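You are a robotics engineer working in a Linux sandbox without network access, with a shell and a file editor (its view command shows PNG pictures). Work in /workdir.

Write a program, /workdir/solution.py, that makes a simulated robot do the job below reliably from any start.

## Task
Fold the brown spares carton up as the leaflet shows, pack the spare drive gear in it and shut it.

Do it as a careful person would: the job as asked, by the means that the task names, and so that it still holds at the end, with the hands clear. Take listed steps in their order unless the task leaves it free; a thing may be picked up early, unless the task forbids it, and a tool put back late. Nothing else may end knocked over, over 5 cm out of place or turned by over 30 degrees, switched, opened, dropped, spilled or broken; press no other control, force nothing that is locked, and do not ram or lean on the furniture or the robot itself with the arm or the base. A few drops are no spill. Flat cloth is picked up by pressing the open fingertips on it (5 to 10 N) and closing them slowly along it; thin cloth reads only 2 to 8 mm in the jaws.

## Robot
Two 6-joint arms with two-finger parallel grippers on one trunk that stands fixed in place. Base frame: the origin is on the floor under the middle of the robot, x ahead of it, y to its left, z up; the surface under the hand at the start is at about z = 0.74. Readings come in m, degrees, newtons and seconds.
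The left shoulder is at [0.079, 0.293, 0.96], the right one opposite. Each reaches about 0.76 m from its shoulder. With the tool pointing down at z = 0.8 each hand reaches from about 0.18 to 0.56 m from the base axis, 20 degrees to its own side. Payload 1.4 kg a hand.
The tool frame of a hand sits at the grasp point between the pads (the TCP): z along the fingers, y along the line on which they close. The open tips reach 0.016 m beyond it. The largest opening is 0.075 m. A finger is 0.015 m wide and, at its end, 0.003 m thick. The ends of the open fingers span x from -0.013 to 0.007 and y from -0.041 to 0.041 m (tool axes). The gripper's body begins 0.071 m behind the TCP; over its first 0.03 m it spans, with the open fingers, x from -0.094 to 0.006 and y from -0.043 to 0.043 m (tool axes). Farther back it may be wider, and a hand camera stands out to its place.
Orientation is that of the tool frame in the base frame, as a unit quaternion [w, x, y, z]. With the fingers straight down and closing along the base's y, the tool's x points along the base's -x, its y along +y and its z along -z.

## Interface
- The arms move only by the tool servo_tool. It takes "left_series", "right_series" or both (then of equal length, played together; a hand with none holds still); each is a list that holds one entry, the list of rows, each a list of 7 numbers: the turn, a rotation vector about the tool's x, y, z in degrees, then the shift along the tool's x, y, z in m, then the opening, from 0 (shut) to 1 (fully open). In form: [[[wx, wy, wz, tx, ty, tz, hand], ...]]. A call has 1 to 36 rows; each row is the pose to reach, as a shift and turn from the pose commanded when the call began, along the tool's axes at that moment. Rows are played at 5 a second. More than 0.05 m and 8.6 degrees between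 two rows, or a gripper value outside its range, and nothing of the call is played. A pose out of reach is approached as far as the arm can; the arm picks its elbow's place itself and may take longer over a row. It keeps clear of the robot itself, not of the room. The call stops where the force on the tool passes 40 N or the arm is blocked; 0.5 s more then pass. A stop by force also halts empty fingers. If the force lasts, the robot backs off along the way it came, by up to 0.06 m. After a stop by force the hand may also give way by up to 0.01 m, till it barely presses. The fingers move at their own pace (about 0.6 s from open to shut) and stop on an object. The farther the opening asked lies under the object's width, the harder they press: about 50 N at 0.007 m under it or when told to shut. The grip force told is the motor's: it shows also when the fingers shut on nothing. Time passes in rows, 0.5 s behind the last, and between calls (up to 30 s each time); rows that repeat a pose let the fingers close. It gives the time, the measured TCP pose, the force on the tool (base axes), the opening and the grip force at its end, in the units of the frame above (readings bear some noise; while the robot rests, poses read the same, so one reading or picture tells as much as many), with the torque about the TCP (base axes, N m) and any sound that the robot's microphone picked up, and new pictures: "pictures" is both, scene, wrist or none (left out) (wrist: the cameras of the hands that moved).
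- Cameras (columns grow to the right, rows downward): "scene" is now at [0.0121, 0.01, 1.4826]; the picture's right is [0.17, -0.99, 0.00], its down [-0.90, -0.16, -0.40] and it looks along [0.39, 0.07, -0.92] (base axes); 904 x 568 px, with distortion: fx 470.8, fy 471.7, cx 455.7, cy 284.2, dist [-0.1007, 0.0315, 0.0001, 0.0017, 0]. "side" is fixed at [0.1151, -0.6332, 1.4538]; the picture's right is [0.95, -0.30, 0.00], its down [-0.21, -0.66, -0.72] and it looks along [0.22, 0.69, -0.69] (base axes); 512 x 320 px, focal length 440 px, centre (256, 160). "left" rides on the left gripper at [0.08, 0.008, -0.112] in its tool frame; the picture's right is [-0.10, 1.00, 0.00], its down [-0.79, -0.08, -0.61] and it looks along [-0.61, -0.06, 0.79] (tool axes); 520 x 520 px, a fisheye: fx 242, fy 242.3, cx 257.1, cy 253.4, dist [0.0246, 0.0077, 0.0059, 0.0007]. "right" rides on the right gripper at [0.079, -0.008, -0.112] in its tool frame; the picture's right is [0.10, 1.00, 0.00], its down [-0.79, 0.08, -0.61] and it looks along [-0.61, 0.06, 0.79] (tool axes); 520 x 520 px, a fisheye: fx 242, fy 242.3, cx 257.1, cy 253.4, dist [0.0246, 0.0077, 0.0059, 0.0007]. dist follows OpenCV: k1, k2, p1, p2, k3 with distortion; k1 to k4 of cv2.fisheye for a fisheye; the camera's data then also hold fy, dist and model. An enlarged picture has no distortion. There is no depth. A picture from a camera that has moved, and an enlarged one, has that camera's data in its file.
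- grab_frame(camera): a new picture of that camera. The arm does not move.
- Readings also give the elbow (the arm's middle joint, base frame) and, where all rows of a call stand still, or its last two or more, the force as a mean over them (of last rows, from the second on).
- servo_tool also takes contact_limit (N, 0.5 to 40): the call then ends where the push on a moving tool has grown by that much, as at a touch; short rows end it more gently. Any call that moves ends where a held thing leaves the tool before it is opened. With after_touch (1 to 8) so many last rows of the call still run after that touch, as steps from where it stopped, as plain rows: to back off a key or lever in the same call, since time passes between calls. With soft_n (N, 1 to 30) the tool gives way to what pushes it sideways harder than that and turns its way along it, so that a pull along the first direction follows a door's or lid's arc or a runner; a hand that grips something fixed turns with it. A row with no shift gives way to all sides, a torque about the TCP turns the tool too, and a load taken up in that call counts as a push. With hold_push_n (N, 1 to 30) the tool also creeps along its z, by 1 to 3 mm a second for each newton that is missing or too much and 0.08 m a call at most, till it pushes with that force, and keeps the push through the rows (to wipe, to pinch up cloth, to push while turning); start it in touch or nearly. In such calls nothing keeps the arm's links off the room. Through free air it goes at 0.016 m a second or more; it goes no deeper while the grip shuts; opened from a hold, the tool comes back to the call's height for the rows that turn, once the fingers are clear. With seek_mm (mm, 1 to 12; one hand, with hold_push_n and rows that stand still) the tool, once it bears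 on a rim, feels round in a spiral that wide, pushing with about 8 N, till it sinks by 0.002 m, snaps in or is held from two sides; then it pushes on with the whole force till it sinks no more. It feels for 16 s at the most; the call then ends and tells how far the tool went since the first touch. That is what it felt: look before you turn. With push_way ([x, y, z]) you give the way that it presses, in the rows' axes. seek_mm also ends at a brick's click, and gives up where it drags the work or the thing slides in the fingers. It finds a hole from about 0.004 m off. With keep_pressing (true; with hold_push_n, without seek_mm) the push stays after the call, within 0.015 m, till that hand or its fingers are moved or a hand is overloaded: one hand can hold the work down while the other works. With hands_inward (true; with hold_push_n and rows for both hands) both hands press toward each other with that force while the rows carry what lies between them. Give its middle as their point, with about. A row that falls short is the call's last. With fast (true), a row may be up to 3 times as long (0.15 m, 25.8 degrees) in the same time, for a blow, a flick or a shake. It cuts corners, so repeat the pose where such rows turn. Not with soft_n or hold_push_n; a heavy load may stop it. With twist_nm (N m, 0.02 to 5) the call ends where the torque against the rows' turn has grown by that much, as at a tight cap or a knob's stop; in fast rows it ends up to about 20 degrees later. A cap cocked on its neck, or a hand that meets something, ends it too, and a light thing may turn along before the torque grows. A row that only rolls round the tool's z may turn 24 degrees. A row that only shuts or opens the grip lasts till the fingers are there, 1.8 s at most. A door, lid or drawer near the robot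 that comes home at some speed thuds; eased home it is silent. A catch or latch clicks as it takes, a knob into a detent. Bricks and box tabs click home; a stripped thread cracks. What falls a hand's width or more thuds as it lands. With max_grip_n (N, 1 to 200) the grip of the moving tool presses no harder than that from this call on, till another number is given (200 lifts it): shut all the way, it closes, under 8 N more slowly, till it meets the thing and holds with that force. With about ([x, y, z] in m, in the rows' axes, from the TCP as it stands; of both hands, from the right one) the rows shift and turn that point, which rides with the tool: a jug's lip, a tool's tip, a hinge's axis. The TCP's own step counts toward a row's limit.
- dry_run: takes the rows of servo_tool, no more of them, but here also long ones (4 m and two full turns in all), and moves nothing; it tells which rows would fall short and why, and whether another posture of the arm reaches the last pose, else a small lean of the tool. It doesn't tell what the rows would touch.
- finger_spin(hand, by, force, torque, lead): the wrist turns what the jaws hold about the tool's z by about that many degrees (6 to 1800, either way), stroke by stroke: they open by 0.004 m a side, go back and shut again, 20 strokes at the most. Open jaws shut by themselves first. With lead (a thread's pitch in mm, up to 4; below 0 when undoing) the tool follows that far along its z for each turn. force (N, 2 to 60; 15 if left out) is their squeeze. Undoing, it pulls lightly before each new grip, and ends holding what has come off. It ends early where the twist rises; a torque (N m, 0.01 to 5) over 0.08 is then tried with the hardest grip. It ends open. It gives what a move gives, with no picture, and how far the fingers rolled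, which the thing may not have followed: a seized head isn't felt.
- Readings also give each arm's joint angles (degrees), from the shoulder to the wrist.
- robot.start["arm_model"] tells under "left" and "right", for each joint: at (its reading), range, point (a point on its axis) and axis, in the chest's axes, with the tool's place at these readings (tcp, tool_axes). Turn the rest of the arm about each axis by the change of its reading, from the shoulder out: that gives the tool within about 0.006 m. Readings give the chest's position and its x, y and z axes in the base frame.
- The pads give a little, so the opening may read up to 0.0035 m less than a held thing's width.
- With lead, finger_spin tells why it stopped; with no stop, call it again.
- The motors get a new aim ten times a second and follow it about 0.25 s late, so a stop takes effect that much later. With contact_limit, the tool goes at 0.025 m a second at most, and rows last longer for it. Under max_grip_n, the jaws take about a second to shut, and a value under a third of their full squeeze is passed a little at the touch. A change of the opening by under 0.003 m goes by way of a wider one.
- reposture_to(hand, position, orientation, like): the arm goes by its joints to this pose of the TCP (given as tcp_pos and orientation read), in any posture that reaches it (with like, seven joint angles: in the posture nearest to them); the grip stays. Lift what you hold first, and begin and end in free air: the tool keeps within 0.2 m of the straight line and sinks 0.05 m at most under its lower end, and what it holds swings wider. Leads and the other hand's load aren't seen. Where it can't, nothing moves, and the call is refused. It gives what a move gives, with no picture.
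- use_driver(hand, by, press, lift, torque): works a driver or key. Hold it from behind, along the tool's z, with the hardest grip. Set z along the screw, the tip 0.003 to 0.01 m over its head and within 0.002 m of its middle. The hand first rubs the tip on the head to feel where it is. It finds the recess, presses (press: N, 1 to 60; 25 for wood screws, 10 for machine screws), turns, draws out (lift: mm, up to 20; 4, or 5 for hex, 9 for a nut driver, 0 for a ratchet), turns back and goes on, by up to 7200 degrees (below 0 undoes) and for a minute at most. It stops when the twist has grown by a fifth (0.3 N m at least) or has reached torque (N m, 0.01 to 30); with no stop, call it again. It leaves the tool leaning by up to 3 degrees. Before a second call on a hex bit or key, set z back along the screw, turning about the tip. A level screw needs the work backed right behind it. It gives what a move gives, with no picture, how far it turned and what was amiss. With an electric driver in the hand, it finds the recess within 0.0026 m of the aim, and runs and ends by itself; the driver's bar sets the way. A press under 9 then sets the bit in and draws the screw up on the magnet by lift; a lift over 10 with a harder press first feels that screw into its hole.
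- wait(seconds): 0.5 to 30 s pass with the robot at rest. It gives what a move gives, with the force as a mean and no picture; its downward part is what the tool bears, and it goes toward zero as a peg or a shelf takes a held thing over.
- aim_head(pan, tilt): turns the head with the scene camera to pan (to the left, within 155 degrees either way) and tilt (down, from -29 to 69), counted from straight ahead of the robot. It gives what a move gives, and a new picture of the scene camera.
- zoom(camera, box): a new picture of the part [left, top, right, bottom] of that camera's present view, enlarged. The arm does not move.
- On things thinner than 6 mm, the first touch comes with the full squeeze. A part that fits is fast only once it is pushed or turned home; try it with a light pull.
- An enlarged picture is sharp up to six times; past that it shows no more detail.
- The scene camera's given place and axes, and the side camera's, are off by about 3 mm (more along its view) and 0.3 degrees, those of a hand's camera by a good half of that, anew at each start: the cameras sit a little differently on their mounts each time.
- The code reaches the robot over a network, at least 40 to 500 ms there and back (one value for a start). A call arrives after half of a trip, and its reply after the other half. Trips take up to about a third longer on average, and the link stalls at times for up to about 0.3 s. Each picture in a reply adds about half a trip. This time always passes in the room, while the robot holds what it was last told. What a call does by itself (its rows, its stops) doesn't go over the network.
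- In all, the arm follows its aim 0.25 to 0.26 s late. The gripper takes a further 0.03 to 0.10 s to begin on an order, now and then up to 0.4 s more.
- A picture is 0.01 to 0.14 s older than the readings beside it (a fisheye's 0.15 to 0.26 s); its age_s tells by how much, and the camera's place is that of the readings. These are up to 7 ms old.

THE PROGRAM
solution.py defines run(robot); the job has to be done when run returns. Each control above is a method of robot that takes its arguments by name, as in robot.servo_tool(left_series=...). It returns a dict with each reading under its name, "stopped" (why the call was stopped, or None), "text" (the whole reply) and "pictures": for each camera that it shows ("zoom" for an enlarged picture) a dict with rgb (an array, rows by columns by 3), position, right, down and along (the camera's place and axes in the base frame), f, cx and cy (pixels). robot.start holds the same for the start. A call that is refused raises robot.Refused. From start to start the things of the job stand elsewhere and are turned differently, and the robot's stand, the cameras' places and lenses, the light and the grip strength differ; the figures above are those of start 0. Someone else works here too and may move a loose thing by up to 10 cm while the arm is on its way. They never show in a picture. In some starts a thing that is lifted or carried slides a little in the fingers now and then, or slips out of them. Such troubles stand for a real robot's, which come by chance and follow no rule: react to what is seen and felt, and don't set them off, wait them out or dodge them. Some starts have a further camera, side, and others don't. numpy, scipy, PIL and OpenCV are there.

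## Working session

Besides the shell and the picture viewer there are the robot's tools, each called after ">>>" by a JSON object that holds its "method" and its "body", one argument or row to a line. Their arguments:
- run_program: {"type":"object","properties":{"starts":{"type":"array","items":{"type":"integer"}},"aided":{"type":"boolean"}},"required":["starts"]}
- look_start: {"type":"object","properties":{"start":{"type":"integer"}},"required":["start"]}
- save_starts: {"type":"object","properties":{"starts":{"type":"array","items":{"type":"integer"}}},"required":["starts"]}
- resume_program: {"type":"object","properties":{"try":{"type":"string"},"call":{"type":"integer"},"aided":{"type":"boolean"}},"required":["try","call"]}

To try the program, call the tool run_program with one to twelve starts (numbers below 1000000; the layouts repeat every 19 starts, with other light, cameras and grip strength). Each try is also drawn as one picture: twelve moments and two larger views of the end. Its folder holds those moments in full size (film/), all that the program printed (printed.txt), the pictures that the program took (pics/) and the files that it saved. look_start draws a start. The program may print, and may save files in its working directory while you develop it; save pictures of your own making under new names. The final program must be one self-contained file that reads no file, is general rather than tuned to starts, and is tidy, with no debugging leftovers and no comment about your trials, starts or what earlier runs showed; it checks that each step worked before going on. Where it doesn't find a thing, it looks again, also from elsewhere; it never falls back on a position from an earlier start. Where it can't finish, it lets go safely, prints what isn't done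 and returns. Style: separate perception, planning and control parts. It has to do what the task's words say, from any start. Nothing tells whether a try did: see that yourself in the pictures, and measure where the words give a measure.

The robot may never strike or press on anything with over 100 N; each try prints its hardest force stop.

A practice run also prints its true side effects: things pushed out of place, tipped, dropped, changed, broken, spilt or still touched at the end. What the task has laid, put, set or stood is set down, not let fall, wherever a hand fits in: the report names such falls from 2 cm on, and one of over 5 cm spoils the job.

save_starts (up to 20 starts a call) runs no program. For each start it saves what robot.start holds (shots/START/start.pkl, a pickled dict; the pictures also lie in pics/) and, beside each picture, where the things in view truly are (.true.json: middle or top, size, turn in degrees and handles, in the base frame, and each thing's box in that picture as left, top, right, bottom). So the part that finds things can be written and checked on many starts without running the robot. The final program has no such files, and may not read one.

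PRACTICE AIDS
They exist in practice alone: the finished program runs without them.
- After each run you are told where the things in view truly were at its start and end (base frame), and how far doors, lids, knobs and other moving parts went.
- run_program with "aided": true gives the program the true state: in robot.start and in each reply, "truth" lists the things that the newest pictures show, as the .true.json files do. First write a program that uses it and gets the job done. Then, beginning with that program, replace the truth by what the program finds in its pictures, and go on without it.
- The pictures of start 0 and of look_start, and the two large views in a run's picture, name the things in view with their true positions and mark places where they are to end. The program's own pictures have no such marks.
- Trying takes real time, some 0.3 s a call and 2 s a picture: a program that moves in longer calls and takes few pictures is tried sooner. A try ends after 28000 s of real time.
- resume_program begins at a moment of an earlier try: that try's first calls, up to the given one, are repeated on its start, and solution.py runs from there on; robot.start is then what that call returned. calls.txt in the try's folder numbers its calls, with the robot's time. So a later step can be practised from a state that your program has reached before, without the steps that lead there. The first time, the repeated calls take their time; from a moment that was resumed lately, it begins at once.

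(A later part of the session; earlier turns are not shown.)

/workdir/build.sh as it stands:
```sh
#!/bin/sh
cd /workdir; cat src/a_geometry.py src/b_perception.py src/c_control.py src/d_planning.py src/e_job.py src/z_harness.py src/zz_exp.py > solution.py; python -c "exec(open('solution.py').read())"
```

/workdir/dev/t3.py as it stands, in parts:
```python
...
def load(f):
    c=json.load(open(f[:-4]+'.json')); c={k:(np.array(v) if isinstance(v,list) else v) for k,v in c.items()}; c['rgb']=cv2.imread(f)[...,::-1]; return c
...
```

```bash
cd /workdir && cat src/a_geometry.py src/b_perception.py
```

```text
"""Fold a mailer carton up from its flat blank, pack a gear in it and shut it.

Lengths are in mm, angles in degrees, forces in N; poses are 4 x 4 matrices.
The carton's own axes: origin under the middle of its floor, y towards the lid,
x across, z up.  The parts: geometry, perception, control, planning, the job.
"""
from collections import namedtuple

import cv2
import numpy as np
from scipy.optimize import least_squares
from scipy.spatial.transform import Rotation

# ================================================================== geometry

X, Y, Z = np.eye(3)
TABLE = 740.0
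CARD = 3.0
OPEN = 75.0


class Trouble(Exception):
    """A step of the job could not be done."""


def unit(vector):
    return vector / np.linalg.norm(vector, axis=-1, keepdims=True)


def cos_sin(angle):
    return np.cos(np.radians(angle)), np.sin(np.radians(angle))


def wrapped(angle):
    return (angle + 180) % 360 - 180


def rotation(vector):
    return cv2.Rodrigues(np.radians(np.asarray(vector, float)))[0]


def rotation_vector(matrix):
    return Rotation.from_matrix(matrix).as_rotvec(degrees=True)


def pose_of(axes=np.eye(3), place=(0, 0, 0)):
    pose = np.eye(4)
    pose[:3, :3], pose[:3, 3] = axes, place
    return pose


def turn_about(point, vector, shift=0.0):
    axes = rotation(vector)
    return pose_of(axes, point - axes @ point + shift)


def carried(pose, points):
    return np.asarray(points, float) @ pose[:3, :3].T + pose[:3, 3]


def difference(pose, base):
    """The shift and turn, in base axes, that lead from base to pose."""
    return np.r_[pose[:3, 3] - base[:3, 3], rotation_vector(pose[:3, :3] @ base[:3, :3].T)]


def nudged(pose, step):
    return pose_of(rotation(step[3:]) @ pose[:3, :3], pose[:3, 3] + step[:3])


Panel = namedtuple('Panel', 'parent way crease outline')


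def design_panels():
    """The blank: each panel's parent, the way it extends from it, its crease and outline."""
    def both_halves(half):
        return half + [(-x, y) for x, y in reversed(half)]

    panels = {
        'floor': (None, Y, 0, both_halves([(76.5, -61.5), (76.5, 61.5)])),
        'front wall': ('floor', -Y, 61.5, both_halves([(77.5, -116.6), (77.5, -61.5)])),
        'wall top': ('front wall', -Y, 116.6, both_halves([(73.5, -123.4), (73.5, -116.6)])),
        'inner wall': ('wall top', -Y, 123.4, both_halves([(70.5, -175.5), (73.5, -123.4)])),
        'back wall': ('floor', Y, 61.5, both_halves([(76.5, 61.5), (76.5, 116.6)])),
        'lid': ('back wall', Y, 116.6, both_halves([(72.3, 116.6), (72.3, 229.6)])),
        'flap': ('lid', Y, 229.6, both_halves([(67.5, 229.6), (56.5, 275.3)])),
    }
    side = [(76.5, -58.2), (131.5, -58.2), (131.5, 58.2), (76.5, 58.2)]
    ear = [(79, 58.2), (130, 58.2), (130, 97.5), (120, 117.3), (79, 117.3)]
    wing = [(72, 122.5), (81, 124), (91, 130), (100, 140.5), (109, 154.5), (119, 173),
            (119, 203.5), (72, 222)]
    for s in (1, -1):
        panels['side', s] = ('floor', s * X, 76.5, np.multiply(side, (s, 1)))
        panels['front ear', s] = (('side', s), -Y, 58.2, np.multiply(ear, (s, -1)))
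        panels['back ear', s] = (('side', s), Y, 58.2, np.multiply(ear, (s, 1)))
        panels['wing', s] = ('lid', s * X, 72.0, np.multiply(wing, (s, 1)))
    for name, (parent, way, crease, outline) in panels.items():
        outline = np.array(outline, float)
        if cv2.contourArea(outline.astype('f'), oriented=True) < 0:
            outline = outline[::-1]
        panels[name] = Panel(parent, way, crease, outline)
    return panels


PANELS = design_panels()


def lineage(name):
    return [] if name == 'floor' else lineage(PANELS[name].parent) + [name]


def sides_of(outline):
    """Start, direction, length and outward normal of each side of an outline."""
    run = np.roll(outline, -1, 0) - outline
    way = unit(run)
    return outline, way, np.linalg.norm(run, axis=1), way[:, ::-1] * (1, -1)


def within(outline, points, margin=0.0):
    start, _, _, normal = sides_of(outline)
    return (points[..., :2] @ normal.T - (start * normal).sum(1)).max(-1) < margin


def cut_edge(name, spacing=4.0):
    """Points along the cut edges of a panel, with their outward normals."""
    points, normals = [], []
    for start, way, length, normal in zip(*sides_of(PANELS[name].outline)):
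        count = max(1, round((length - 2) / spacing))
        points += [start + way * (1 + (length - 2) * (i + .5) / count) for i in range(count)]
        normals += [normal] * count
    points, normals = np.array(points), np.array(normals)
    keep = np.ones(len(points), bool)
    for other, panel in PANELS.items():
        if panel.parent == name or other == PANELS[name].parent:
            keep &= ~within(panel.outline, points, 1.5)
    if name == 'inner wall':
        tab = (normals[:, 1] < -.9) & (np.abs(np.abs(points[:, 0]) - 41.5) < 16.5)
        points[tab, 1] -= 2.8
    return np.c_[points, 0 * keep][keep], np.c_[normals, 0 * keep][keep]


CUT_EDGES = {name: cut_edge(name) for name in PANELS}


class Carton:
    """Where the carton lies (x, y, yaw) and how far each crease is folded."""

    def __init__(self, place, folds=None):
        self.place = np.array(place, float)
        self.folds = dict(folds or dict.fromkeys(PANELS, 0.0))

    def copy(self):
        return Carton(self.place, self.folds)

    @property
    def pose(self):
        return pose_of(rotation(Z * self.place[2]), (*self.place[:2], TABLE))

    def panel_poses(self, base=None):
        """For each panel, the pose that takes its points from the flat blank to where they are."""
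        poses = {None: self.pose if base is None else base}
        for name, panel in PANELS.items():
            point, axis = self.crease(name)
            poses[name] = poses[panel.parent] @ turn_about(point, axis * self.folds[name])
        del poses[None]
        return poses

    @staticmethod
    def crease(name):
        panel = PANELS[name]
        return panel.way * panel.crease + Z * CARD / 2, np.cross(panel.way, Z)


# ================================================================ perception

def sampled(image, pixels):
    pixels = np.asarray(pixels, 'f')
    return cv2.remap(image, pixels[..., 0], pixels[..., 1], cv2.INTER_LINEAR)


def camera_pose(picture):
    axes = np.array([picture['right'], picture['down'], picture['along']]).T
    return pose_of(Rotation.from_matrix(axes).as_matrix(), np.multiply(picture['position'], 1e3))


class View:
    """A picture with its lens, the camera's pose and the point that pose is corrected about."""

    def __init__(self, picture, pose, pivot, doubt):
        self.pose, self.pivot, self.doubt = pose, pivot, np.repeat(doubt, 3).astype(float)
        self.focal = np.array([picture['f'], picture.get('fy', picture['f'])])
        self.middle = np.array([picture['cx'], picture['cy']]) - .5
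        self.lens = picture.get('dist')
        rgb = picture['rgb'].astype('f') + 4
        self.red = np.ascontiguousarray(rgb[..., 0])
        soft = cv2.GaussianBlur(rgb, (0, 0), .6)
        self.light = np.ascontiguousarray(soft[..., 0])
        self.warmth = np.log(soft[..., 0] / soft[..., 2])
        warm = (self.warmth > .25) & (self.light > 70)
        card_warmth = np.median(self.warmth[warm]) if warm.sum() > 500 else .45
        self.card_light = np.median(self.light[warm]) if warm.sum() > 500 else 170.0
        self.warmth += .45 - card_warmth
        self.card = ((self.warmth > .2) & (self.light > .25 * self.card_light)).astype('f')
        self.table = ((self.warmth < -.04) & (self.light > .32 * self.card_light)).astype('f')

    def project(self, points):
        local = (points - self.pose[:3, 3]) @ self.pose[:3, :3]
        across, ahead, k = local[..., :2], local[..., 2:], self.lens
        if k is not None and len(k) == 4:
            radius = np.linalg.norm(across, axis=-1, keepdims=True) + 1e-9
            angle = np.arctan2(radius, ahead)
            flat = across / radius * angle * np.polyval([*k[::-1], 1], angle ** 2)
        else:
            flat = across / np.maximum(ahead, 1)
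            if k is not None:
                square = np.minimum((flat ** 2).sum(-1, keepdims=True), 3)
                skew = np.array([k[3], k[2]])
                flat = flat * (np.polyval([k[4], k[1], k[0], 1], square)
                               + 2 * (flat @ skew)[..., None]) + square * skew
        return flat * self.focal + self.middle

    def correct(self, step):
        self.pose = turn_about(self.pivot, step[3:], step[:3]) @ self.pose
        self.pivot = self.pivot + step[:3]


def first_hits(poses, eye, targets, skip):
    """How far along the way from the eye to each target (1 is there) card is first met."""
    nearest = np.full(len(targets), np.inf)
    for name, pose in poses.items():
        back = np.linalg.inv(pose)
        start, end = carried(back, eye), carried(back, targets)
        for face in (0, CARD):
            share = (face - start[2]) / (end[:, 2] - start[2] + 1e-9)
            hit = within(PANELS[name].outline, start + (end - start) * share[:, None])
            nearest = np.where(hit & (share > 0) & ~skip[name], np.minimum(nearest, share), nearest)
    return nearest


Edges = namedtuple('Edges', 'owner points pixels normals slope band on_card')


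def visible_edges(carton, view, names=tuple(PANELS)):
    """The carton's cut edges that this view should show, and how each appears in it."""
    poses, eye = carton.panel_poses(), view.pose[:3, 3]
    owner, points, outward, depth = [], [], [], []
    for name in names:
        pose, (edge, normals) = poses[name], CUT_EDGES[name]
        facing = unit(eye - carried(pose, edge)) @ pose[:3, 2]
        front = facing[:, None] > 0
        keep = np.abs(facing) > .12
        owner += [list(PANELS).index(name)] * keep.sum()
        points.append(carried(pose, edge + front * Z * CARD)[keep])
        outward.append(normals[keep] @ pose[:3, :3].T)
        depth.append((np.where(front, -CARD, CARD) * pose[:3, 2])[keep])
    owner = np.array(owner, int)
    points, outward, depth = (np.concatenate(part) for part in (points, outward, depth))
    pixels = view.project(points)
    along = view.project(points + np.cross(outward, depth) / CARD) - pixels
    normals = unit(along[:, ::-1] * (1, -1) + 1e-9)
    slope = np.stack([((view.project(points + axis) - pixels) * normals).sum(1)
                      for axis in (X, Y, Z)], 1)
    sign = np.sign((slope * outward).sum(1))[:, None]
    normals, slope = normals * sign, slope * sign
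    band = np.maximum((slope * depth).sum(1), 0)
    own = {name: owner == i for i, name in enumerate(PANELS)}
    beside = points + depth * (band[:, None] > 0) + 4 * slope / (slope ** 2).sum(1)[:, None]
    distance = np.linalg.norm(points - eye, axis=1)
    behind = (first_hits(poses, eye, beside, own) - 1) * distance
    keep = (first_hits(poses, eye, points - outward, own) > 1 - 1 / distance) & (behind > 8)
    keep &= np.isinf(behind) | (band > 1)
    keep &= ((pixels > 8) & (pixels < np.array(view.red.shape[::-1]) - 8)).all(1)
    return Edges(*(part[keep] for part in
                   (owner, points, pixels, normals, slope, band, np.isfinite(behind))))


def edge_strength(view, edges, offsets):
    """How much each edge, moved outward by these pixels, looks like card ending there."""
    def at(image, extra):
        moved = (offsets + np.reshape(extra, (-1, 1)))[..., None]
        return sampled(image, edges.pixels[:, None] + edges.normals[:, None] * moved)

    inside = (at(view.card, -1.5) + at(view.card, -3)) / 2
    beyond = np.where(edges.on_card[:, None], at(view.card, edges.band + 3),
                      (at(view.table, edges.band + 2.5) + at(view.table, edges.band + 4)) / 2)
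    drop = (at(view.red, -1) - at(view.red, 1)) / (at(view.light, -2.5) + 20)
    return np.where(np.minimum(inside, beyond) > .7, drop, 0)


def edge_offsets(view, edges, reach):
    """How many pixels outward each edge truly lies, and whether it was found."""
    offsets = np.arange(-reach, reach + .1, .5)
    strength = edge_strength(view, edges, offsets)
    best = (strength * np.exp(-.35 * (offsets / reach) ** 2)).argmax(1)
    row, inner = np.arange(len(best)), np.clip(best, 1, len(offsets) - 2)
    before, peak, after = (strength[row, inner + i] for i in (-1, 0, 1))
    fine = np.clip((before - after) / np.minimum(before - 2 * peak + after, -1e-6), -1, 1) / 4
    return offsets[inner] + fine * (before * after > 0), (peak > .08) & (best == inner)


Fit = namedtuple('Fit', 'found expected information')


def fit_carton(carton, views, place_doubt, fold_doubts=None, reach=12):
    """Move the carton, the named creases and the cameras, within their doubts, onto the edges seen."""
    fold_doubts = fold_doubts or {}
    first_view = 3 + len(fold_doubts)
    doubt = np.r_[place_doubt, list(fold_doubts.values()), np.ravel([v.doubt for v in views])] + 1e-4
    moved = np.zeros(len(doubt))
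    moves_with = {name: np.array([name in lineage(other) for other in PANELS]) for name in fold_doubts}
    for reach in [reach] + [r for r in (30, 20, 12, 8, 5) if r <= reach] + [3, 3]:
        poses, rows, errors, seen = carton.panel_poses(), [], [], []
        for i, view in enumerate(views):
            edges = visible_edges(carton, view)
            if len(edges.owner) == 0:
                continue
            offsets, found = edge_offsets(view, edges, reach)

            def by_turn(point):
                return np.radians(np.cross(edges.points - point, edges.slope))

            block = np.zeros((len(offsets), len(doubt)))
            block[:, :2], block[:, 2] = edges.slope[:, :2], by_turn(carton.pose[:3, 3])[:, 2]
            for j, name in enumerate(fold_doubts):
                point, axis = carton.crease(name)
                block[:, 3 + j] = (by_turn(carried(poses[name], point)) @ (poses[name][:3, :3] @ axis)
                                   * moves_with[name][edges.owner])
            block[:, first_view + 6 * i:][:, :6] = -np.c_[edges.slope, by_turn(view.pivot)]
            rows.append(block[found])
            errors.append(offsets[found])
            seen.append(np.c_[edges.owner, found])
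        if not rows:
            return Fit(dict.fromkeys(PANELS, 0), dict.fromkeys(PANELS, 0), np.diag(0 * doubt))
        rows, errors, seen = np.concatenate(rows), np.concatenate(errors), np.concatenate(seen)
        step = np.zeros(len(doubt))
        for scale in [reach] + [reach / 4] * 5:
            weight = 1 / (1 + ((errors - rows @ step) / scale) ** 2) / max(1, reach / 5) ** 2
            information = (rows.T * weight) @ rows
            step = np.linalg.solve(information + np.diag(doubt ** -2),
                                   (rows.T * weight) @ errors - moved / doubt ** 2)
        moved += step
        carton.place += step[:3]
        for j, name in enumerate(fold_doubts):
            carton.folds[name] += step[3 + j]
        for i, view in enumerate(views):
            view.correct(step[first_view + 6 * i:][:6])
    matched = seen[seen[:, 1] > 0, 0][np.abs(errors - rows @ step) < 1.5]
    return Fit({name: int((matched == i).sum()) for i, name in enumerate(PANELS)},
               {name: int((seen[:, 0] == i).sum()) for i, name in enumerate(PANELS)}, information)


def table_grid(step, height=0.0, x=(100, 760), y=(-660, 560)):
    xs, ys = np.meshgrid(np.arange(*x, step), np.arange(*y, step))
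    return np.stack([xs, ys, 0 * xs + TABLE + height], -1)


def search_blank(view, step=4.0):
    """The place at which the flat blank best covers the card seen, and the share it covers."""
    grid = table_grid(step, CARD)
    pixels = view.project(grid)
    half = int(310 / step)
    card, table = (np.pad(sampled(mask, pixels), half) for mask in (view.card, view.table))
    best = (-np.inf, None, 0)
    for yaw in range(0, 360, 3):
        shape = np.zeros((2 * half + 1,) * 2, 'f')
        for panel in PANELS.values():
            corners = panel.outline @ rotation(Z * yaw)[:2, :2].T / step + half
            cv2.fillConvexPoly(shape, np.round(corners).astype(int), 1)
        rim = cv2.dilate(shape, np.ones((9, 9))) - shape
        score = cv2.matchTemplate(card - table, shape - rim, cv2.TM_CCORR)
        row, column = np.unravel_index(score.argmax(), score.shape)
        if score[row, column] > best[0]:
            covered = (card[row:, column:][:len(shape), :len(shape)] * shape).sum() / shape.sum()
            best = (score[row, column], (*grid[row, column, :2], yaw), covered)
    return best[1:]


FINGERTIPS = np.array([(5.4, -39.2, 15.5), (5.4, 39.2, 15.5)])


def camera_shift(view, green):
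    """How far a hand's camera sits from its drawn place, by where it sees the open fingertips.

    The view has the camera's drawn pose in the tool's axes; green is the brightest
    that each pixel has been, so that only the fingers are dark in it.
    """
    fine = np.arange(-10, 10, .25)
    pixels = view.project(FINGERTIPS)
    for pixel in pixels:
        patch = sampled(green, pixel + np.stack(np.meshgrid(fine, fine), -1))
        finger, ground = np.percentile(patch[-8:], 15), np.median(patch[:16])
        dark = patch < (finger + ground) / 2
        top = np.argmax(dark.sum(1) >= 6)
        if ground < 1.3 * finger or not 8 < top < 68:
            return np.zeros(3)
        pixel += fine[np.nonzero(dark[top:top + 8])[1]].mean(), fine[top]
    return least_squares(lambda shift: (view.project(FINGERTIPS - shift) - pixels).ravel(), np.zeros(3)).x
```

```bash
cd /workdir && cat src/c_control.py
```

```text
# =================================================================== control

JOINTS = [0, 1, 3, 4, 5, 6]
STIFFNESS = np.array([250, 330, 330, 20, 14, 10]) * 1e3      # N mm a radian
SINK = .07                                                  # mm a newton, unseen by the motors
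USUAL_POSTURE = np.array([0, 15, 115, 50, 90, 0.0])
NO_LOAD = np.zeros(6)

# Where a hand is to be, how wide it is open, what force and torque it is to put on
# what it touches, and the fewest rows in which it gets there.
Aim = namedtuple('Aim', 'pose width load rows', defaults=(NO_LOAD, 1))


def tool_reading(reading, name):
    w, *vector = reading[name + '_orientation']
    return pose_of(Rotation.from_quat([*vector, w]).as_matrix(),
                   np.multiply(reading[name + '_tcp_pos'], 1e3))


class Arm:
    """One arm: its kinematics, and how its true pose differs from the one that is read.

    The errors are an offset and a gain for each joint, and a shift of the base.
    """

    DOUBT = np.array([1, 1.5, 1.5, 3, 3, 4] + [.015] * 5 + [.003] + [1.5] * 3)
    SCATTER = np.array([.7] * 3 + [.2] * 3)

    def __init__(self, name, start):
        model = start['arm_model'][name]
        chest = pose_of(np.transpose(start['chest axes']), np.multiply(start['chest position'], 1e3))
        self.name, self.side = name, 1 if name == 'left' else -1
        self.zero, self.limits = np.array(model['at'])[JOINTS], np.array(model['range'])[JOINTS]
        self.points = carried(chest, np.array(model['point'])[JOINTS] * 1e3)
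        self.axes = unit(np.array(model['axis'])[JOINTS] @ chest[:3, :3].T)
        axes = Rotation.from_matrix(np.transpose(model['tool_axes'])).as_matrix()
        self.tool = chest @ pose_of(axes, np.multiply(model['tcp'], 1e3))
        self.errors = np.zeros(len(self.DOUBT))
        self.mount = np.linalg.inv(tool_reading(start, name)) @ camera_pose(start['pictures'][name])
        self.drawn_mount, self.brightest = self.mount, start['pictures'][name]['rgb'][..., 1]
        self.accept(start)

    def chain(self, joints):
        """The tool's pose and its Jacobian (mm and radians for each radian)."""
        pose, points, axes = np.eye(4), [], []
        for point, axis, angle in zip(self.points, self.axes, joints - self.zero):
            points.append(carried(pose, point))
            axes.append(pose[:3, :3] @ axis)
            pose = pose @ turn_about(point, axis * angle)
        pose = pose @ self.tool
        return pose, np.c_[np.cross(axes, pose[:3, 3] - points), axes].T

    def solve(self, pose, joints=None):
        """The joint angles for a pose, near the given ones; None if it is out of reach."""
        if joints is None:
            way = pose[:3, 3] - self.points[0]
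            joints = np.r_[self.axes[0, 2] * np.degrees(np.arctan2(way[1], way[0])), USUAL_POSTURE[1:]]
            joints[5] = rotation_vector(self.chain(joints)[0][:3, :3].T @ pose[:3, :3]) @ (
                self.tool[:3, :3].T @ self.axes[5])
        weight = np.array([1, 1, 1, 200, 200, 200])
        for _ in range(40):
            reached, jacobian = self.chain(joints)
            miss = difference(pose, reached)
            miss = np.r_[miss[:3], np.radians(miss[3:])] * weight
            if np.linalg.norm(miss) < .02:
                return np.r_[joints[:5], wrapped(joints[5])]
            jacobian = jacobian * weight[:, None]
            step = np.degrees(np.linalg.solve(jacobian.T @ jacobian + 10 * np.eye(6), jacobian.T @ miss))
            joints = joints + step * min(1, 20 / np.abs(step).max())
        return None

    def margin(self, joints):
        if joints is None:
            return -np.inf
        return np.minimum(joints - self.limits[:, 0], self.limits[:, 1] - joints).min()

    def bias(self, joints, errors=None):
        errors = self.errors if errors is None else errors
        return errors[:6] + errors[6:12] * (joints - USUAL_POSTURE)

    def true_pose(self, joints, errors=None):
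        errors = self.errors if errors is None else errors
        pose = self.chain(joints + self.bias(joints, errors))[0]
        return nudged(pose, np.r_[errors[12:], 0, 0, 0])

    def joints_for(self, aim, near=None):
        """The joint angles to command so that the soft arm truly is at the aim, with its load."""
        joints = self.solve(nudged(aim.pose, np.r_[-self.errors[12:], 0, 0, 0]), near)
        if joints is None:
            return None
        give = np.degrees(self.chain(joints)[1].T @ aim.load / STIFFNESS)
        return joints - self.bias(joints - self.bias(joints)) + give

    def reaches(self, aim, margin=3):
        return self.margin(self.joints_for(aim)) > margin

    def read(self, reading):
        rough = np.array(reading[self.name + '_joint angles'])[JOINTS]
        exact = self.solve(tool_reading(reading, self.name), rough)
        self.joints = rough if exact is None else exact
        self.width = reading[self.name + '_width'] * 1e3
        self.felt = np.array(reading[self.name + '_force'])

    def accept(self, reading):
        """Take the pose that is read as the one commanded."""
        self.read(reading)
        self.commanded = self.joints
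        self.aim = Aim(self.pose, min(self.width, OPEN))

    @property
    def pose(self):
        return self.true_pose(self.joints)

    def correct(self, shift):
        """Take in that the hand truly is this far from where it was thought to be."""
        self.errors[12:] += shift
        self.aim = self.aim._replace(pose=nudged(self.aim.pose, np.r_[shift, 0, 0, 0]))

    def line_to(self, aims, stride, twist):
        """Rows (joints, width) along straight lines through the aims."""
        rows, last, joints = [], self.aim, self.commanded
        for aim in aims:
            step = difference(aim.pose, last.pose)
            count = int(np.ceil(max(np.linalg.norm(step[:3]) / stride,
                                    np.linalg.norm(step[3:]) / twist, aim.rows) - 1e-6))
            for share in np.arange(1, count + 1) / count:
                between = Aim(nudged(last.pose, step * share), aim.width,
                              last.load + (aim.load - last.load) * share)
                joints = self.joints_for(between, joints)
                if self.margin(joints) < 0:
                    raise Trouble(f'the {self.name} hand cannot reach where it is needed')
                rows.append((joints, aim.width))
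            last = aim
        return rows

    def swing_to(self, aim):
        """Rows that take the joints straight to an aim."""
        goal = self.joints_for(aim)
        if self.margin(goal) < 0:
            raise Trouble(f'the {self.name} hand cannot reach where it is needed')
        return [(goal, aim.width)]

    def playable(self, rows):
        """The rows as (joints, pose to command, width), split where a step is too long."""
        result, joints, pose = [], self.commanded, self.chain(self.commanded)[0]
        for goal, width in rows:
            count = 1
            while True:
                path = [joints + (goal - joints) * (i + 1) / count for i in range(count)]
                poses = [self.chain(between)[0] for between in path]
                steps = np.array([difference(b, a) for a, b in zip([pose] + poses, poses)])
                excess = max(np.linalg.norm(steps[:, :3], axis=1).max() / 48,
                             np.linalg.norm(steps[:, 3:], axis=1).max() / 8.3)
                if excess < 1:
                    break
                count = max(count + 1, int(count * excess))
            result += [(q, p, width) for q, p in zip(path, poses)]
            joints, pose = goal, poses[-1]
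        return result


class Head:
    """The scene camera and the error of its given pose."""

    DOUBT = np.array([4.0] * 3 + [.35] * 3)
    SCATTER = np.array([.3] * 3 + [.02] * 3)
    mount = np.eye(4)

    def __init__(self):
        self.errors = np.zeros(6)

    def true_pose(self, given, errors=None):
        return nudged(given, self.errors if errors is None else errors)


# What an observer read, where its camera truly was in the carton's axes, how sure
# that is, and which of the carton's resting places it belongs to.
Sighting = namedtuple('Sighting', 'observer reading camera weight epoch')


def calibrate(observers, sightings, places):
    """Find the observers' errors and the carton's places that explain the sightings best."""
    ends = np.cumsum([len(observer.DOUBT) for observer in observers])
    doubt = np.concatenate([observer.DOUBT for observer in observers] + [(20, 20, 5)] * len(places))
    base = np.r_[np.zeros(ends[-1]), np.ravel(places)]

    def misses(scaled):
        *errors, moved = np.split(base + scaled * doubt, ends)
        result = [scaled]
        for seen in sightings:
            camera = Carton(moved.reshape(-1, 3)[seen.epoch]).pose @ seen.camera
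            believed = seen.observer.true_pose(seen.reading, errors[observers.index(seen.observer)])
            result.append(seen.weight @ difference(camera @ np.linalg.inv(seen.observer.mount), believed))
        return np.concatenate(result)

    start = np.r_[np.concatenate([o.errors / o.DOUBT for o in observers]), np.zeros(3 * len(places))]
    best = least_squares(misses, start, loss='soft_l1', f_scale=2.5, max_nfev=7)
    *errors, moved = np.split(base + best.x * doubt, ends)
    for observer, found in zip(observers, errors):
        observer.errors = found
    return list(moved.reshape(-1, 3)), best.fun[len(doubt):].reshape(-1, 6)


class Rig:
    """The two arms and the cameras, moved and read in true coordinates."""

    def __init__(self, robot):
        self.robot, self.reading = robot, robot.start
        self.left, self.right = (Arm(name, robot.start) for name in ('left', 'right'))
        self.arms, self.head = (self.left, self.right), Head()
        self.scene = robot.start['pictures']['scene']

    def note(self, reading):
        self.reading = reading
        for arm in self.arms:
            arm.read(reading)

    def play(self, rows, aims, settle=0, **options):
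        tracks = {arm: arm.playable(track) for arm, track in rows.items()}
        length = max(map(len, tracks.values())) + settle
        tracks = {arm: track + track[-1:] * (length - len(track)) for arm, track in tracks.items()}
        done = 0
        while done < length:
            series = {}
            for arm, track in tracks.items():
                back, series[arm] = np.linalg.inv(arm.chain(arm.commanded)[0]), []
                for _, pose, width in track[done:done + 36]:
                    step = difference(back @ pose, np.eye(4))
                    if np.linalg.norm(step[3:]) > 160:
                        break
                    series[arm].append([*step[3:], *step[:3] / 1e3, np.clip(width / OPEN, 0, 1)])
            count = min(map(len, series.values()))
            done += count
            last_call = {key: value for key, value in options.items() if key != 'pictures' or done == length}
            self.note(self.robot.servo_tool(
                **{arm.name + '_series': [np.array(s[:count]).tolist()] for arm, s in series.items()},
                **last_call))
            if self.reading['stopped'] or 'short by' in self.reading['text']:
                for arm in tracks:
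                    arm.accept(self.reading)
                raise Trouble('a move was cut short')
            for arm, track in tracks.items():
                arm.commanded = track[done - 1][0]
        for arm, aim in aims.items():
            arm.aim = aim

    def move(self, paths, stride=30, twist=7.5, **options):
        """Take each hand along straight lines through its aims."""
        self.play({arm: arm.line_to(aims, stride, twist) for arm, aims in paths.items()},
                  {arm: aims[-1] for arm, aims in paths.items()}, **options)

    def swing(self, aims, **options):
        """Take each hand to its aim by its joints, through free air."""
        self.play({arm: arm.swing_to(aim) for arm, aim in aims.items()}, aims, **options)

    def feel_for(self, aims):
        """Lower fingertips to aims that lie on a surface, and take its height as they find it."""
        self.move({arm: [raised(aim, 7)] for arm, aim in aims.items()})
        free = {arm: arm.felt[2] for arm in aims}
        for depth in (2.5, 5.5, 8.5, 12):
            self.move({arm: [raised(aims[arm], -depth)] for arm in free}, stride=6)
            for arm in list(free):
                push = arm.felt[2] - free[arm]
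                above = lowest_tip(arm.pose, arm.width)[2] - lowest_tip(aims[arm].pose, aims[arm].width)[2]
                if push > 3 and above > 1 - depth:
                    arm.correct(-Z * (above + SINK * push))
                    print('   touch', arm.name, round(above + SINK * push, 1), round(push, 1))
                    del free[arm]
            if not free:
                return
        raise Trouble('the table is not where it was seen')

    def hand_view(self, arm, doubt=(1.0, .25)):
        """The picture of a hand's camera that came with the last move."""
        picture = self.reading['pictures'][arm.name]
        return View(picture, arm.pose @ arm.mount, arm.pose[:3, 3], doubt)

    def scene_view(self, picture, doubt=(.5, .05)):
        given = camera_pose(picture)
        pose = self.head.true_pose(given)
        return View(picture, pose, pose[:3, 3], doubt)

    def look(self):
        self.scene = self.robot.grab_frame(camera='scene')['pictures']['scene']
        return self.scene_view(self.scene)

    def look_closely(self, point, span):
        """An enlarged picture of the scene camera, about span wide around a point."""
        view = self.scene_view(self.scene)
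        size = np.array(view.red.shape[::-1])
        half = size / size[0] * span / 2 * view.focal[0] / np.linalg.norm(point - view.pose[:3, 3])
        middle = np.clip(view.project(point), half, size - half)
        box = [int(v) for v in np.r_[middle - half, middle + half]]
        return self.scene_view(self.robot.zoom(camera='scene', box=box)['pictures']['zoom'])

    def check_mount(self, arm):
        """Correct the place of a hand's camera with a picture taken with the fingers open."""
        picture = self.reading['pictures'][arm.name]
        arm.brightest = np.maximum(arm.brightest, picture['rgb'][..., 1])
        shift = camera_shift(View(picture, arm.drawn_mount, None, (0, 0)), arm.brightest.astype('f'))
        arm.mount = nudged(arm.drawn_mount, np.r_[shift, 0, 0, 0])
```

```bash
cd /workdir && cat src/d_planning.py src/e_job.py src/z_harness.py src/zz_exp.py
```

```text
# ================================================================== planning

TIP = 15.5


def attitude(camera, lean=(0, 0)):
    """A hand's axes: its camera towards this bearing, its wrist leaning so far to x and y."""
    up = unit(np.r_[np.tan(np.radians(lean)), 1])
    axis = np.cross(Z, up)
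    tilt = np.degrees(np.arccos(up[2])) / max(np.linalg.norm(axis), 1e-9)
    return rotation(axis * tilt) @ rotation(Z * camera) @ np.diag([1.0, -1, -1])


def looking(eye, target, bearing):
    """The pose of a camera at eye that looks at target, the picture's top towards bearing."""
    along = unit(target - eye)
    right = unit(np.cross(along, np.r_[cos_sin(bearing), 0]))
    return pose_of(np.c_[right, np.cross(along, right), along], eye)


class Site:
    """The carton's axes as the plans use them: x always towards the robot.

    With the lid on the robot's left these are mirrored, and the arms swap parts.
    """

    def __init__(self, carton):
        self.near = 1 if cos_sin(carton.place[2])[0] < 0 else -1
        self.pose = carton.pose @ np.diag([self.near, 1, 1, 1])

    def aim(self, tip, axes, width, finger=None, force=(0, 0, 0), rows=1):
        """The aim that has a fingertip's lowest pad corner at tip.

        finger says to which side that finger lies; without it tip is between the two.
        """
        side = 0 if finger is None else np.sign(axes[:, 1] @ finger)
        corner = .5 - 5 * np.clip(axes[2, 0] / .1, -1, 1)
        place = tip - axes @ (corner, side * width / 2, TIP)
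        pose = self.pose @ pose_of(axes * (1, self.near, 1), place)
        force = self.pose[:3, :3] @ force
        return Aim(pose, width, np.r_[force, np.cross(carried(self.pose, tip) - pose[:3, 3], force)], rows)

    def local(self, point):
        return carried(np.linalg.inv(self.pose), point)


def raised(aim, height, width=None):
    return Aim(nudged(aim.pose, np.r_[Z * height, 0, 0, 0]), aim.width if width is None else width)


def lowest_tip(pose, width):
    corners = [(x, y * (width / 2 + thick), TIP) for x in (-4.5, 5.5) for y in (1, -1) for thick in (0, 2)]
    corners = carried(pose, corners)
    return corners[corners[:, 2].argmin()]


def parking(arm):
    axes = attitude(180 + 45 * arm.side, (0, 0))
    return Aim(pose_of(axes, (270, 430 * arm.side, TABLE + 170)), OPEN)


def towards_base(arm, point):
    way = arm.points[0] - point
    return np.degrees(np.arctan2(way[1], way[0]))


def hovering_aim(arm, place, turn, least_lean):
    """The most upright open hand at this place, leaning towards its base as far as needed."""
    bearing = towards_base(arm, place)
    for lean in np.arange(least_lean, 46, 5):
        aim = Aim(pose_of(attitude(bearing + turn, lean * np.array(cos_sin(bearing))), place), OPEN)
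        if is_possible(arm, aim):
            return aim
    return None


def is_possible(arm, aim):
    """Whether the arm reaches the aim at ease and clear of the robot's body."""
    joints = arm.joints_for(aim)
    hand = carried(aim.pose, [(x, y, -85) for x in (-60, 10) for y in (-42, 42)] + [(95, 0, -115)])
    return arm.margin(joints) > 5 and joints[2] > 35 and hand[:, 0].min() > 192


# Opposite edges of the blank, (x, y in front, y behind), that two hands can take it between.
GRIP_EDGES = ((0, -175.5, 275.3), (103, -117.3, 117.3), (-103, -117.3, 117.3))


def edge_grip(place, edges, end, lean, gap=0.0, force=(0, 0, 0)):
    """The aim that has a pad at the blank's front (end -1) or back (end 1) edge."""
    tip = (edges[0], edges[1 + (end > 0)] + end * gap, 0)
    return Site(Carton(place)).aim(tip, attitude(0, (lean[0], end * lean[1])), 45, end * Y, force)


def slide_plan(place, goal, arms, choices=GRIP_EDGES):
    """How to slide the blank to the goal, or as far as can be: its places, the edges and the leans."""
    step = np.r_[goal[:2] - place[:2], wrapped(goal[2] - place[2])]
    leans = ((0, 10), (-12, 10), (10, 15), (20, 20), (28, 25))
    for share in (1, .75, .5, .3):
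        places = [place + step * share * part for part in np.linspace(0, 1, 6)]
        for edges in choices:
            chosen = {end: [next((lean for lean in leans if is_possible(arm, edge_grip(at, edges, end, lean))), None)
                            for at in (places[0], places[-1])] for end, arm in arms.items()}
            if all(map(all, chosen.values())):
                return places, edges, {end: np.linspace(*pair, 6) for end, pair in chosen.items()}
    raise Trouble('the blank lies where the hands cannot take it')


class Hinge:
    """A place along a crease, in the site's axes, for fingers that fold its panel."""

    def __init__(self, point, way, up=Z):
        self.point, self.way, self.up = np.array(point, float), way, up

    def axes(self, angle):
        """The way along the panel and the way that it is folded on, at this angle."""
        cos, sin = cos_sin(angle)
        return cos * self.way + sin * self.up, cos * self.up - sin * self.way

    def outside(self, angle, radius, clear=0.0):
        along, onward = self.axes(angle)
        return self.point + along * radius - onward * (CARD / 2 + clear)


# =================================================================== the job

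class Job:
    def __init__(self, robot):
        self.rig = Rig(robot)
        self.carton = None
        self.sightings, self.places = [], []

    @property
    def site(self):
        return Site(self.carton)

    @property
    def front(self):
        """The arm at the front wall's end of the carton."""
        return self.rig.left if self.site.near > 0 else self.rig.right

    @property
    def back(self):
        """The arm at the lid's end of the carton."""
        return self.rig.right if self.site.near > 0 else self.rig.left

    def park(self):
        self.rig.swing({arm: parking(arm) for arm in self.rig.arms}, settle=1)

    def find_blank(self):
        view = self.rig.look()
        place, covered = search_blank(view)
        if covered < .5:
            raise Trouble('the flat carton is not to be seen')
        self.carton = Carton(place)
        fit_carton(self.carton, [view], (20, 20, 5), reach=8)

    def sight(self, observer, view, reading, reach):
        """Keep for the calibration where this picture shows its camera to be."""
        fit = fit_carton(self.carton.copy(), [view], (0, 0, 0), reach=reach)
        if sum(fit.found.values()) < 60:
            return
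        spread = np.linalg.inv(fit.information[3:, 3:] + np.diag(view.doubt ** -2)) + np.diag(observer.SCATTER ** 2)
        camera = np.linalg.inv(self.carton.pose) @ view.pose
        weight = np.linalg.cholesky(np.linalg.inv(spread)).T
        self.sightings.append(Sighting(observer, reading, camera, weight, len(self.places) - 1))

    def calibrate(self, postures):
        """Look at the flat blank from these postures and learn the arms' errors from it."""
        rig = self.rig
        known = bool(self.sightings)
        self.places.append(self.carton.place.copy())
        view = rig.scene_view(rig.scene, (6, .6))
        self.sight(rig.head, view, camera_pose(rig.scene), 5)
        for aims in postures:
            rig.swing(aims, settle=1, pictures='wrist')
            for arm in aims:
                rig.check_mount(arm)
                self.sight(arm, rig.hand_view(arm, (12, 5)), arm.joints, 12 if known else 30)
        self.places, misses = calibrate([*rig.arms, rig.head], self.sightings, self.places)
        self.carton.place = self.places[-1].copy()
        for arm in rig.arms:
            arm.aim = Aim(arm.true_pose(arm.commanded), arm.aim.width)
        print('calibration', np.abs(misses).max(1), [(a.errors[:6], a.errors[12:], a.mount[:3, 3]) for a in rig.arms], rig.head.errors, self.carton.place)

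    def survey(self):
        self.park()
        self.rig.robot.aim_head(pan=0, tilt=66)
        self.find_blank()
        middle = carried(self.carton.pose, Y * 50)
        postures = []
        for turn, lean in ((70, 0), (-70, 15)):
            aims = {}
            for arm in self.rig.arms:
                for away in range(140, 400, 40):
                    tip = np.array([np.clip(middle[0], 300, 350), middle[1] + arm.side * away, TABLE + 120])
                    aims[arm] = hovering_aim(arm, tip, turn * arm.side, lean)
                    if aims[arm]:
                        break
            postures.append({arm: aim for arm, aim in aims.items() if aim})
        self.calibrate(postures)

    def slide(self, goal, choices=GRIP_EDGES):
        """Take the blank between the two hands' pads and slide it towards the goal."""
        rig, arms = self.rig, {-1: self.front, 1: self.back}
        places, edges, leans = slide_plan(self.carton.place, goal, arms, choices)

        def grips(i, gap=0.0, squeeze=0.0, press=0.0):
            return {arm: edge_grip(places[i], edges, end, leans[end][i], gap, (0, -end * squeeze, -press))
                    for end, arm in arms.items()}

        rig.swing({arm: raised(aim, 55) for arm, aim in grips(0, 9).items()})
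        rig.feel_for(grips(0, 9))
        path = [grips(0, 9, 0, 1), grips(0, 0, 2, 2)] + [grips(i, 0, 3.5, 3) for i in range(len(places))]
        rig.move({arm: [aims[arm] for aims in path] for arm in arms.values()}, stride=12)
        for arm in arms.values(): say(tipinfo(Site(Carton(places[-1])), arm))
        path = [grips(-1, 0, 3, 0), grips(-1, 0, 0, 0), grips(-1, 10)]
        rig.move({arm: [aims[arm]._replace(rows=2) for aims in path] + [raised(path[-1][arm], 55)] for arm in arms.values()})
        self.carton.place = places[-1]

    def arrange(self):
        goal = np.array([305, 0, 90 + 90 * self.site.near])
        self.slide(goal)
        self.park()
        self.find_blank()
        site = self.site
        postures = []
        for x, y, camera, lean in ((-30, 120, 145, (-10, 10)), (0, 130, 90, (0, 0)), (30, 110, 0, (5, 20)), (-60, 100, 90, (-12, 25)), (20, 120, -40, (-15, 15))):
            postures.append({self.back: site.aim((x, y + 30, 90), attitude(camera - 15, lean), OPEN),
                             self.front: site.aim((x, -y, 90), attitude(15 - camera, np.multiply(lean, (1, -1))), OPEN)})
        self.calibrate(postures)


# ---- development harness (not part of the final program)
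import pickle, glob, os, time, traceback
np.set_printoptions(precision=1, suppress=True, linewidth=200)
SHORT={'left front ear':'LFE','right front ear':'RFE','left back ear':'LBE','right back ear':'RBE','left side':'LS','right side':'RS','front wall':'FW','wall top':'WT','inner wall':'IW','back wall':'BW','lid':'LID','lid flap':'FL','left lid wing':'LW','right lid wing':'RW'}
KEY={'LFE':('front ear',-1),'RFE':('front ear',1),'LBE':('back ear',-1),'RBE':('back ear',1),'LS':('side',-1),'RS':('side',1),'FW':'front wall','WT':'wall top','IW':'inner wall','BW':'back wall','LID':'lid','FL':'flap','LW':('wing',-1),'RW':('wing',1)}
class Spy:
    def __init__(s,robot,calls=0): s.r=robot; s.calls=calls; s.start=robot.start; s.Refused=robot.Refused; s.T={}; s.take(robot.start); s.record=[]
    def take(s,r):
        if 'clock' in r: s.last=r
        for t in r.get('truth',[]) or []: s.T[t['name']]=t
    def __getattr__(s,k):
        def call(**kw):
            r=getattr(s.r,k)(**kw); s.calls+=1
            if k!='dry_run':
                s.take(r)
                extra=[l for l in r['text'].split('\n') if not l.startswith(('stops so','left_','right_','clock','chest','head pan','truth')) and 'joints allow' not in l and l.strip() and 'picture' not in l]
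                if extra and k=='servo_tool' or r.get('stopped'): print('  NOTE',s.calls,r.get('stopped'),[e[:160] for e in extra])
            return r
        return call
    def folds(s): return {v:s.T['brown spares carton '+k]['now'] for k,v in SHORT.items() if 'brown spares carton '+k in s.T}
    def truth(s):
        c=s.T.get('brown spares carton')
        return (f"{np.array(c['centre'])*1e3} {c['yaw']} t{c['tilt']} " if c else '')+' '.join(f'{k}={v:.0f}' for k,v in s.folds().items() if abs(v)>.5)
SPY=None
def say(*a): print(f"[{SPY.calls} {SPY.last['clock']:.0f}s]",*a,'|',SPY.truth(),flush=True)
def tipinfo(site,arm): return f"{arm.name} tip {site.local(lowest_tip(arm.pose,arm.width))} off {site.pose[:3,:3].T@(arm.pose[:3,3]-arm.aim.pose[:3,3])} F {site.pose[:3,:3].T@arm.felt} w {arm.width:.1f}"
class Pk(pickle.Pickler):
    def persistent_id(s,o): return 'robot' if isinstance(o,Spy) else None
    def reducer_override(s,o):
        if isinstance(o,type) and globals().get(o.__name__) is o and o.__module__==Arm.__module__: return eval,(f'__import__("builtins").DEVG["{o.__name__}"]',)
        return NotImplemented
class Up(pickle.Unpickler):
    def persistent_load(s,k): return SPY
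import builtins; builtins.DEVG=globals()
def mark(r): return f"{r['clock']:.1f}_{r['left_tcp_pos'][0]:.3f}_{r['right_tcp_pos'][1]:.3f}"
def checkpoint(job,index,name):
    SPY.wait(seconds=.5); r=SPY.last
    with open(f'/workdir/state/{mark(r)}.pkl','wb') as f: Pk(f).dump((job,index,SPY.calls,SPY.T,np.r_[r['clock'],r['left_tcp_pos'],r['right_tcp_pos']]))
    say('CHECKPOINT after',name,'call',SPY.calls)
LOG=[]
_play=Rig.play
def play(self,rows,aims,**kw):
    try: _play(self,rows,aims,**kw)
    finally:
        for a in self.arms: LOG.append((a.name,a in rows,a.commanded,a.joints,np.degrees(0)+a.chain(a.joints)[1],a.felt,np.array(self.reading[a.name+'_ft_torque'])))
Rig.play=play
def run(robot):
    global SPY
    SPY=Spy(robot); first=0
    if robot.start['clock']>1:
        r=robot.start; key=np.r_[r['clock'],r['left_tcp_pos'],r['right_tcp_pos']]
        fs=sorted(glob.glob('/workdir/state/*.pkl'),key=lambda f:(round(np.abs((np.array(os.path.basename(f)[:-4].split('_'),float)-key[[0,1,5]])*[.002,1,1]).sum(),4),-os.path.getmtime(f)))
        job,first,SPY.calls,T,k=Up(open(fs[0],'rb')).load(); SPY.T={**T,**SPY.T}; print('resumed',fs[0],(k-key)*1e3)
    else: job=Job(SPY)
    try:
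        for i,name in list(enumerate(STAGES))[first:]:
            t=time.process_time(); (getattr(job,name)() if hasattr(job,name) else globals()[name](job)); print(f'  cpu {time.process_time()-t:.1f}'); checkpoint(job,i+1,name)
    except Exception: traceback.print_exc(file=__import__('sys').stdout); say('FAILED')
    pickle.dump(LOG,open('log.pkl','wb'))
STAGES=['survey','arrange']
```

```bash
cd /workdir && ./build.sh && cat mont.py && cat dev/off.py dev/t2.py && python - <<'E'
import json,glob
for n in range(19):
    f=glob.glob(f'shots/{n}/pics/*scene*.true.json') or glob.glob(f'shots/{n}/*scene*.true.json')
    d=json.load(open(f[0]))
    d=d if isinstance(d,list) else d.get('things',d)
    if n==0: print(json.dumps(d)[:3000])
    print(n,[(t['name'][:22],t.get('centre'),t.get('yaw')) for t in d if 'carton ' not in t['name']])
E
```

```text
import sys,cv2,glob,numpy as np
# mont.py run pattern cols width [from to step]
run=sorted(glob.glob(f'/workdir/runs/{sys.argv[1]}*'))[0]; fs=sorted(glob.glob(f'{run}/pics/*{sys.argv[2]}*.png')) if sys.argv[2]!='film' else sorted(glob.glob(run+'/film/*.png'))
cols,W=int(sys.argv[3]),int(sys.argv[4])
if len(sys.argv)>5:
    a=sys.argv[5]
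    fs=[fs[int(i)] for i in a.split(',')] if ',' in a else eval(f'fs[{a}]')
ims=[]
for f in fs:
    im=cv2.imread(f); im=cv2.resize(im,(W,int(W*im.shape[0]/im.shape[1])),interpolation=cv2.INTER_AREA); im=np.clip(255*(im/255.)**.8,0,255).astype('uint8')
    cv2.putText(im,f.split('/')[-1][:-4],(4,16),0,.5,(0,0,255),1); ims.append(im)
H=max(i.shape[0] for i in ims); ims=[np.pad(i,((0,H-i.shape[0]),(0,0),(0,0))) for i in ims]
while len(ims)%cols: ims.append(ims[0]*0)
cv2.imwrite('/workdir/pics/m.png',np.vstack([np.hstack(ims[i:i+cols]) for i in range(0,len(ims),cols)]))
import pickle,sys
exec(open('/workdir/solution.py').read())
class Fake:
    Refused=Exception
    def __init__(s,n): s.start=pickle.load(open(f'/workdir/shots/{n}/start.pkl','rb'))
def true_carton(n):
    import json
    t=[t for t in json.load(open(glob.glob(f'/workdir/shots/{n}/pics/*scene*.true.json')[0]))['things'] if t['name']=='brown spares carton'][0]
    return Carton([t['centre'][0]*1e3,t['centre'][1]*1e3,t['yaw']])
exec(open('/workdir/dev/off.py').read())
for n in range(19):
    job=Job(Fake(n)); job.carton=C=true_carton(n); t=time.time()
    try:
        for k in range(3):
            goal=np.array([300,0,90+90*job.site.near]); places,edges,leans=slide_plan(C.place,goal,{-1:job.front,1:job.back}); C.place=places[-1]
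            print(n,places[0],places[-1],edges,[(v[0],v[-1]) for v in leans.values()],round(time.time()-t,1))
            if np.abs(places[-1][:2]-goal[:2]).max()<1: break
    except Trouble as e: print(n,e)
[{"name": "brown spares carton", "centre": [0.26, -0.002, 0.741], "size": [0.153, 0.123, 0.003], "yaw": -152.0, "tilt": 0, "foot_top_z": [0.74, 0.743], "box": [440, 278, 542, 374]}, {"name": "spare drive gear", "centre": [0.468, 0.241, 0.759], "size": [0.059, 0.059, 0.038], "yaw": 99.0, "tilt": 0, "foot_top_z": [0.74, 0.778], "box": [359, 185, 391, 217]}, {"name": "brown spares carton inside", "top": [0.261, -0.004, 0.743], "size": [0.126, 0.086], "yaw": -152.0}, {"name": "brown spares carton left front ear", "centre": [0.31, 0.124, 0.741], "handles": [[0.29, 0.139, 0.741]], "moves": "turns", "axis": [0.88, 0.47, 0.0], "pivot": [0.325, 0.099, 0.741], "now": -0.0, "shut_open": [90.0, 0.0], "box": [401, 272, 441, 308]}, {"name": "brown spares carton back wall", "centre": [0.302, -0.081, 0.741], "moves": "turns", "axis": [-0.88, -0.47, 0.0], "pivot": [0.289, -0.057, 0.741], "now": -0.0, "shut_open": [90.0, 0.0], "box": [508, 270, 574, 360]}, {"name": "brown spares carton left side", "centre": [0.352, 0.047, 0.741], "moves": "turns", "axis": [0.47, -0.88, 0.0], "pivot": [0.328, 0.034, 0.741], "now": -0.0, "shut_open": [90.0, 0.0], "box": [431, 251, 506, 298]}, {"name": "brown spares carton right back ear", "centre": [0.21, -0.129, 0.741], "handles": [[0.224, -0.147, 0.741]], "moves": "turns", "axis": [-0.88, -0.47, 0.0], "pivot": [0.195, -0.103, 0.741], "now": 0.0, "shut_open": [90.0, 0.0], "box": [540, 351, 585, 386]}, {"name": "brown spares carton right side", "centre": [0.168, -0.052, 0.741], "moves": "turns", "axis": [-0.47, 0.88, 0.0], "pivot": [0.193, -0.038, 0.741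], "now": -0.0, "shut_open": [90.0, 0.0], "box": [505, 361, 547, 381]}, {"name": "brown spares carton lid", "centre": [0.342, -0.155, 0.741], "moves": "turns", "axis": [-0.88, -0.47, 0.0], "pivot": [0.315, -0.105, 0.741], "now": -0.0, "shut_open": [90.0, 0.0], "box": [539, 252, 633, 348]}, {"name": "brown spares carton wall top", "centre": [0.203, 0.104, 0.741], "moves": "turns", "axis": [0.88, 0.47, 0.0], "pivot": [0.205, 0.1, 0.741], "now": -0.0, "shut_open": [90.0, 0.0], "box": [405, 311, 425, 360]}, {"name": "brown spares carton inner wall", "centre": [0.189, 0.13, 0.741], "handles": [[0.18, 0.147, 0.741]], "moves": "turns", "axis": [0.88, 0.47, 0.0], "pivot": [0.202, 0.106, 0.741], "now": -0.0, "shut_open": [90.0, 0.0], "box": [375, 312, 419, 359]}, {"name": "brown spares carton front wall", "centre": [0.218, 0.076, 0.741], "moves": "turns", "axis": [0.88, 0.47, 0.0], "pivot": [0.231, 0.052, 0.741], "now": -0.0, "shut_open": [90.0, 0.0], "box": [408, 299, 463, 367]}, {"name": "brown spares carton right lid wing", "centre": [0.263, -0.201, 0.741], "handles": [[0.252, -0.222, 0.741]], "moves": "turns", "axis": [-0.47, 0.88, 0.0], "pivot": [0.279, -0.189, 0.741], "now": 0.0, "shut_open": [90.0, 0.0], "box": [575, 327, 633, 363]}, {"name": "brown spares carton left back ear", "centre": [0.393, -0.03, 0.741], "handles": [[0.394, -0.055, 0.741]], "moves": "turns", "axis": [-0.88, -0.47
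0 [('brown spares carton', [0.26, -0.002, 0.741], -152.0), ('spare drive gear', [0.468, 0.241, 0.759], 99.0)]
1 [('brown spares carton', [0.362, -0.127, 0.741], 160.0), ('spare drive gear', [0.391, 0.116, 0.759], 18.0)]
2 [('brown spares carton', [0.419, -0.18, 0.741], 171.0), ('spare drive gear', [0.409, 0.095, 0.759], -60.0)]
3 [('brown spares carton', [0.375, -0.249, 0.741], 142.0), ('spare drive gear', [0.483, -0.01, 0.759], 154.0)]
4 [('brown spares carton', [0.289, -0.092, 0.741], 165.0), ('spare drive gear', [0.236, 0.158, 0.759], -142.0)]
5 [('brown spares carton', [0.3, -0.204, 0.741], -176.0), ('spare drive gear', [0.413, 0.106, 0.759], 102.0)]
6 [('brown spares carton', [0.318, -0.17, 0.741], -164.0), ('spare drive gear', [0.334, 0.087, 0.759], 73.0)]
7 [('brown spares carton', [0.403, -0.136, 0.741], -160.0), ('spare drive gear', [0.515, 0.094, 0.759], -148.0)]
8 [('brown spares carton', [0.36, -0.005, 0.741], -156.0), ('spare drive gear', [0.487, 0.202, 0.759], -17.0)]
9 [('brown spares carton', [0.338, -0.097, 0.741], -171.0), ('spare drive gear', [0.392, 0.14, 0.759], -127.0)]
10 [('brown spares carton', [0.405, -0.114, 0.741], -167.0), ('spare drive gear', [0.387, 0.143, 0.759], 66.0)]
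11 [('brown spares carton', [0.333, -0.169, 0.741], -174.0), ('spare drive gear', [0.332, 0.069, 0.759], 55.0)]
12 [('brown spares carton', [0.431, -0.055, 0.741], 166.0), ('spare drive gear', [0.366, 0.231, 0.759], -118.0)]
13 [('brown spares carton', [0.319, -0.048, 0.741], -177.0), ('spare drive gear', [0.301, 0.349, 0.759], 88.0)]
14 [('brown spares carton', [0.383, -0.09, 0.741], -141.0), ('spare drive gear', [0.518, 0.102, 0.759], 59.0)]
15 [('brown spares carton', [0.251, -0.08, 0.741], 161.0), ('spare drive gear', [0.507, 0.183, 0.759], -136.0)]
16 [('brown spares carton', [0.395, -0.248, 0.741], 28.0), ('spare drive gear', [0.25, 0.044, 0.759], 21.0)]
17 [('brown spares carton', [0.334, -0.105, 0.741], -175.0), ('spare drive gear', [0.37, 0.158, 0.759], 106.0)]
18 [('brown spares carton', [0.304, -0.043, 0.741], 147.0), ('spare drive gear', [0.536, 0.06, 0.759], -103.0)]
```

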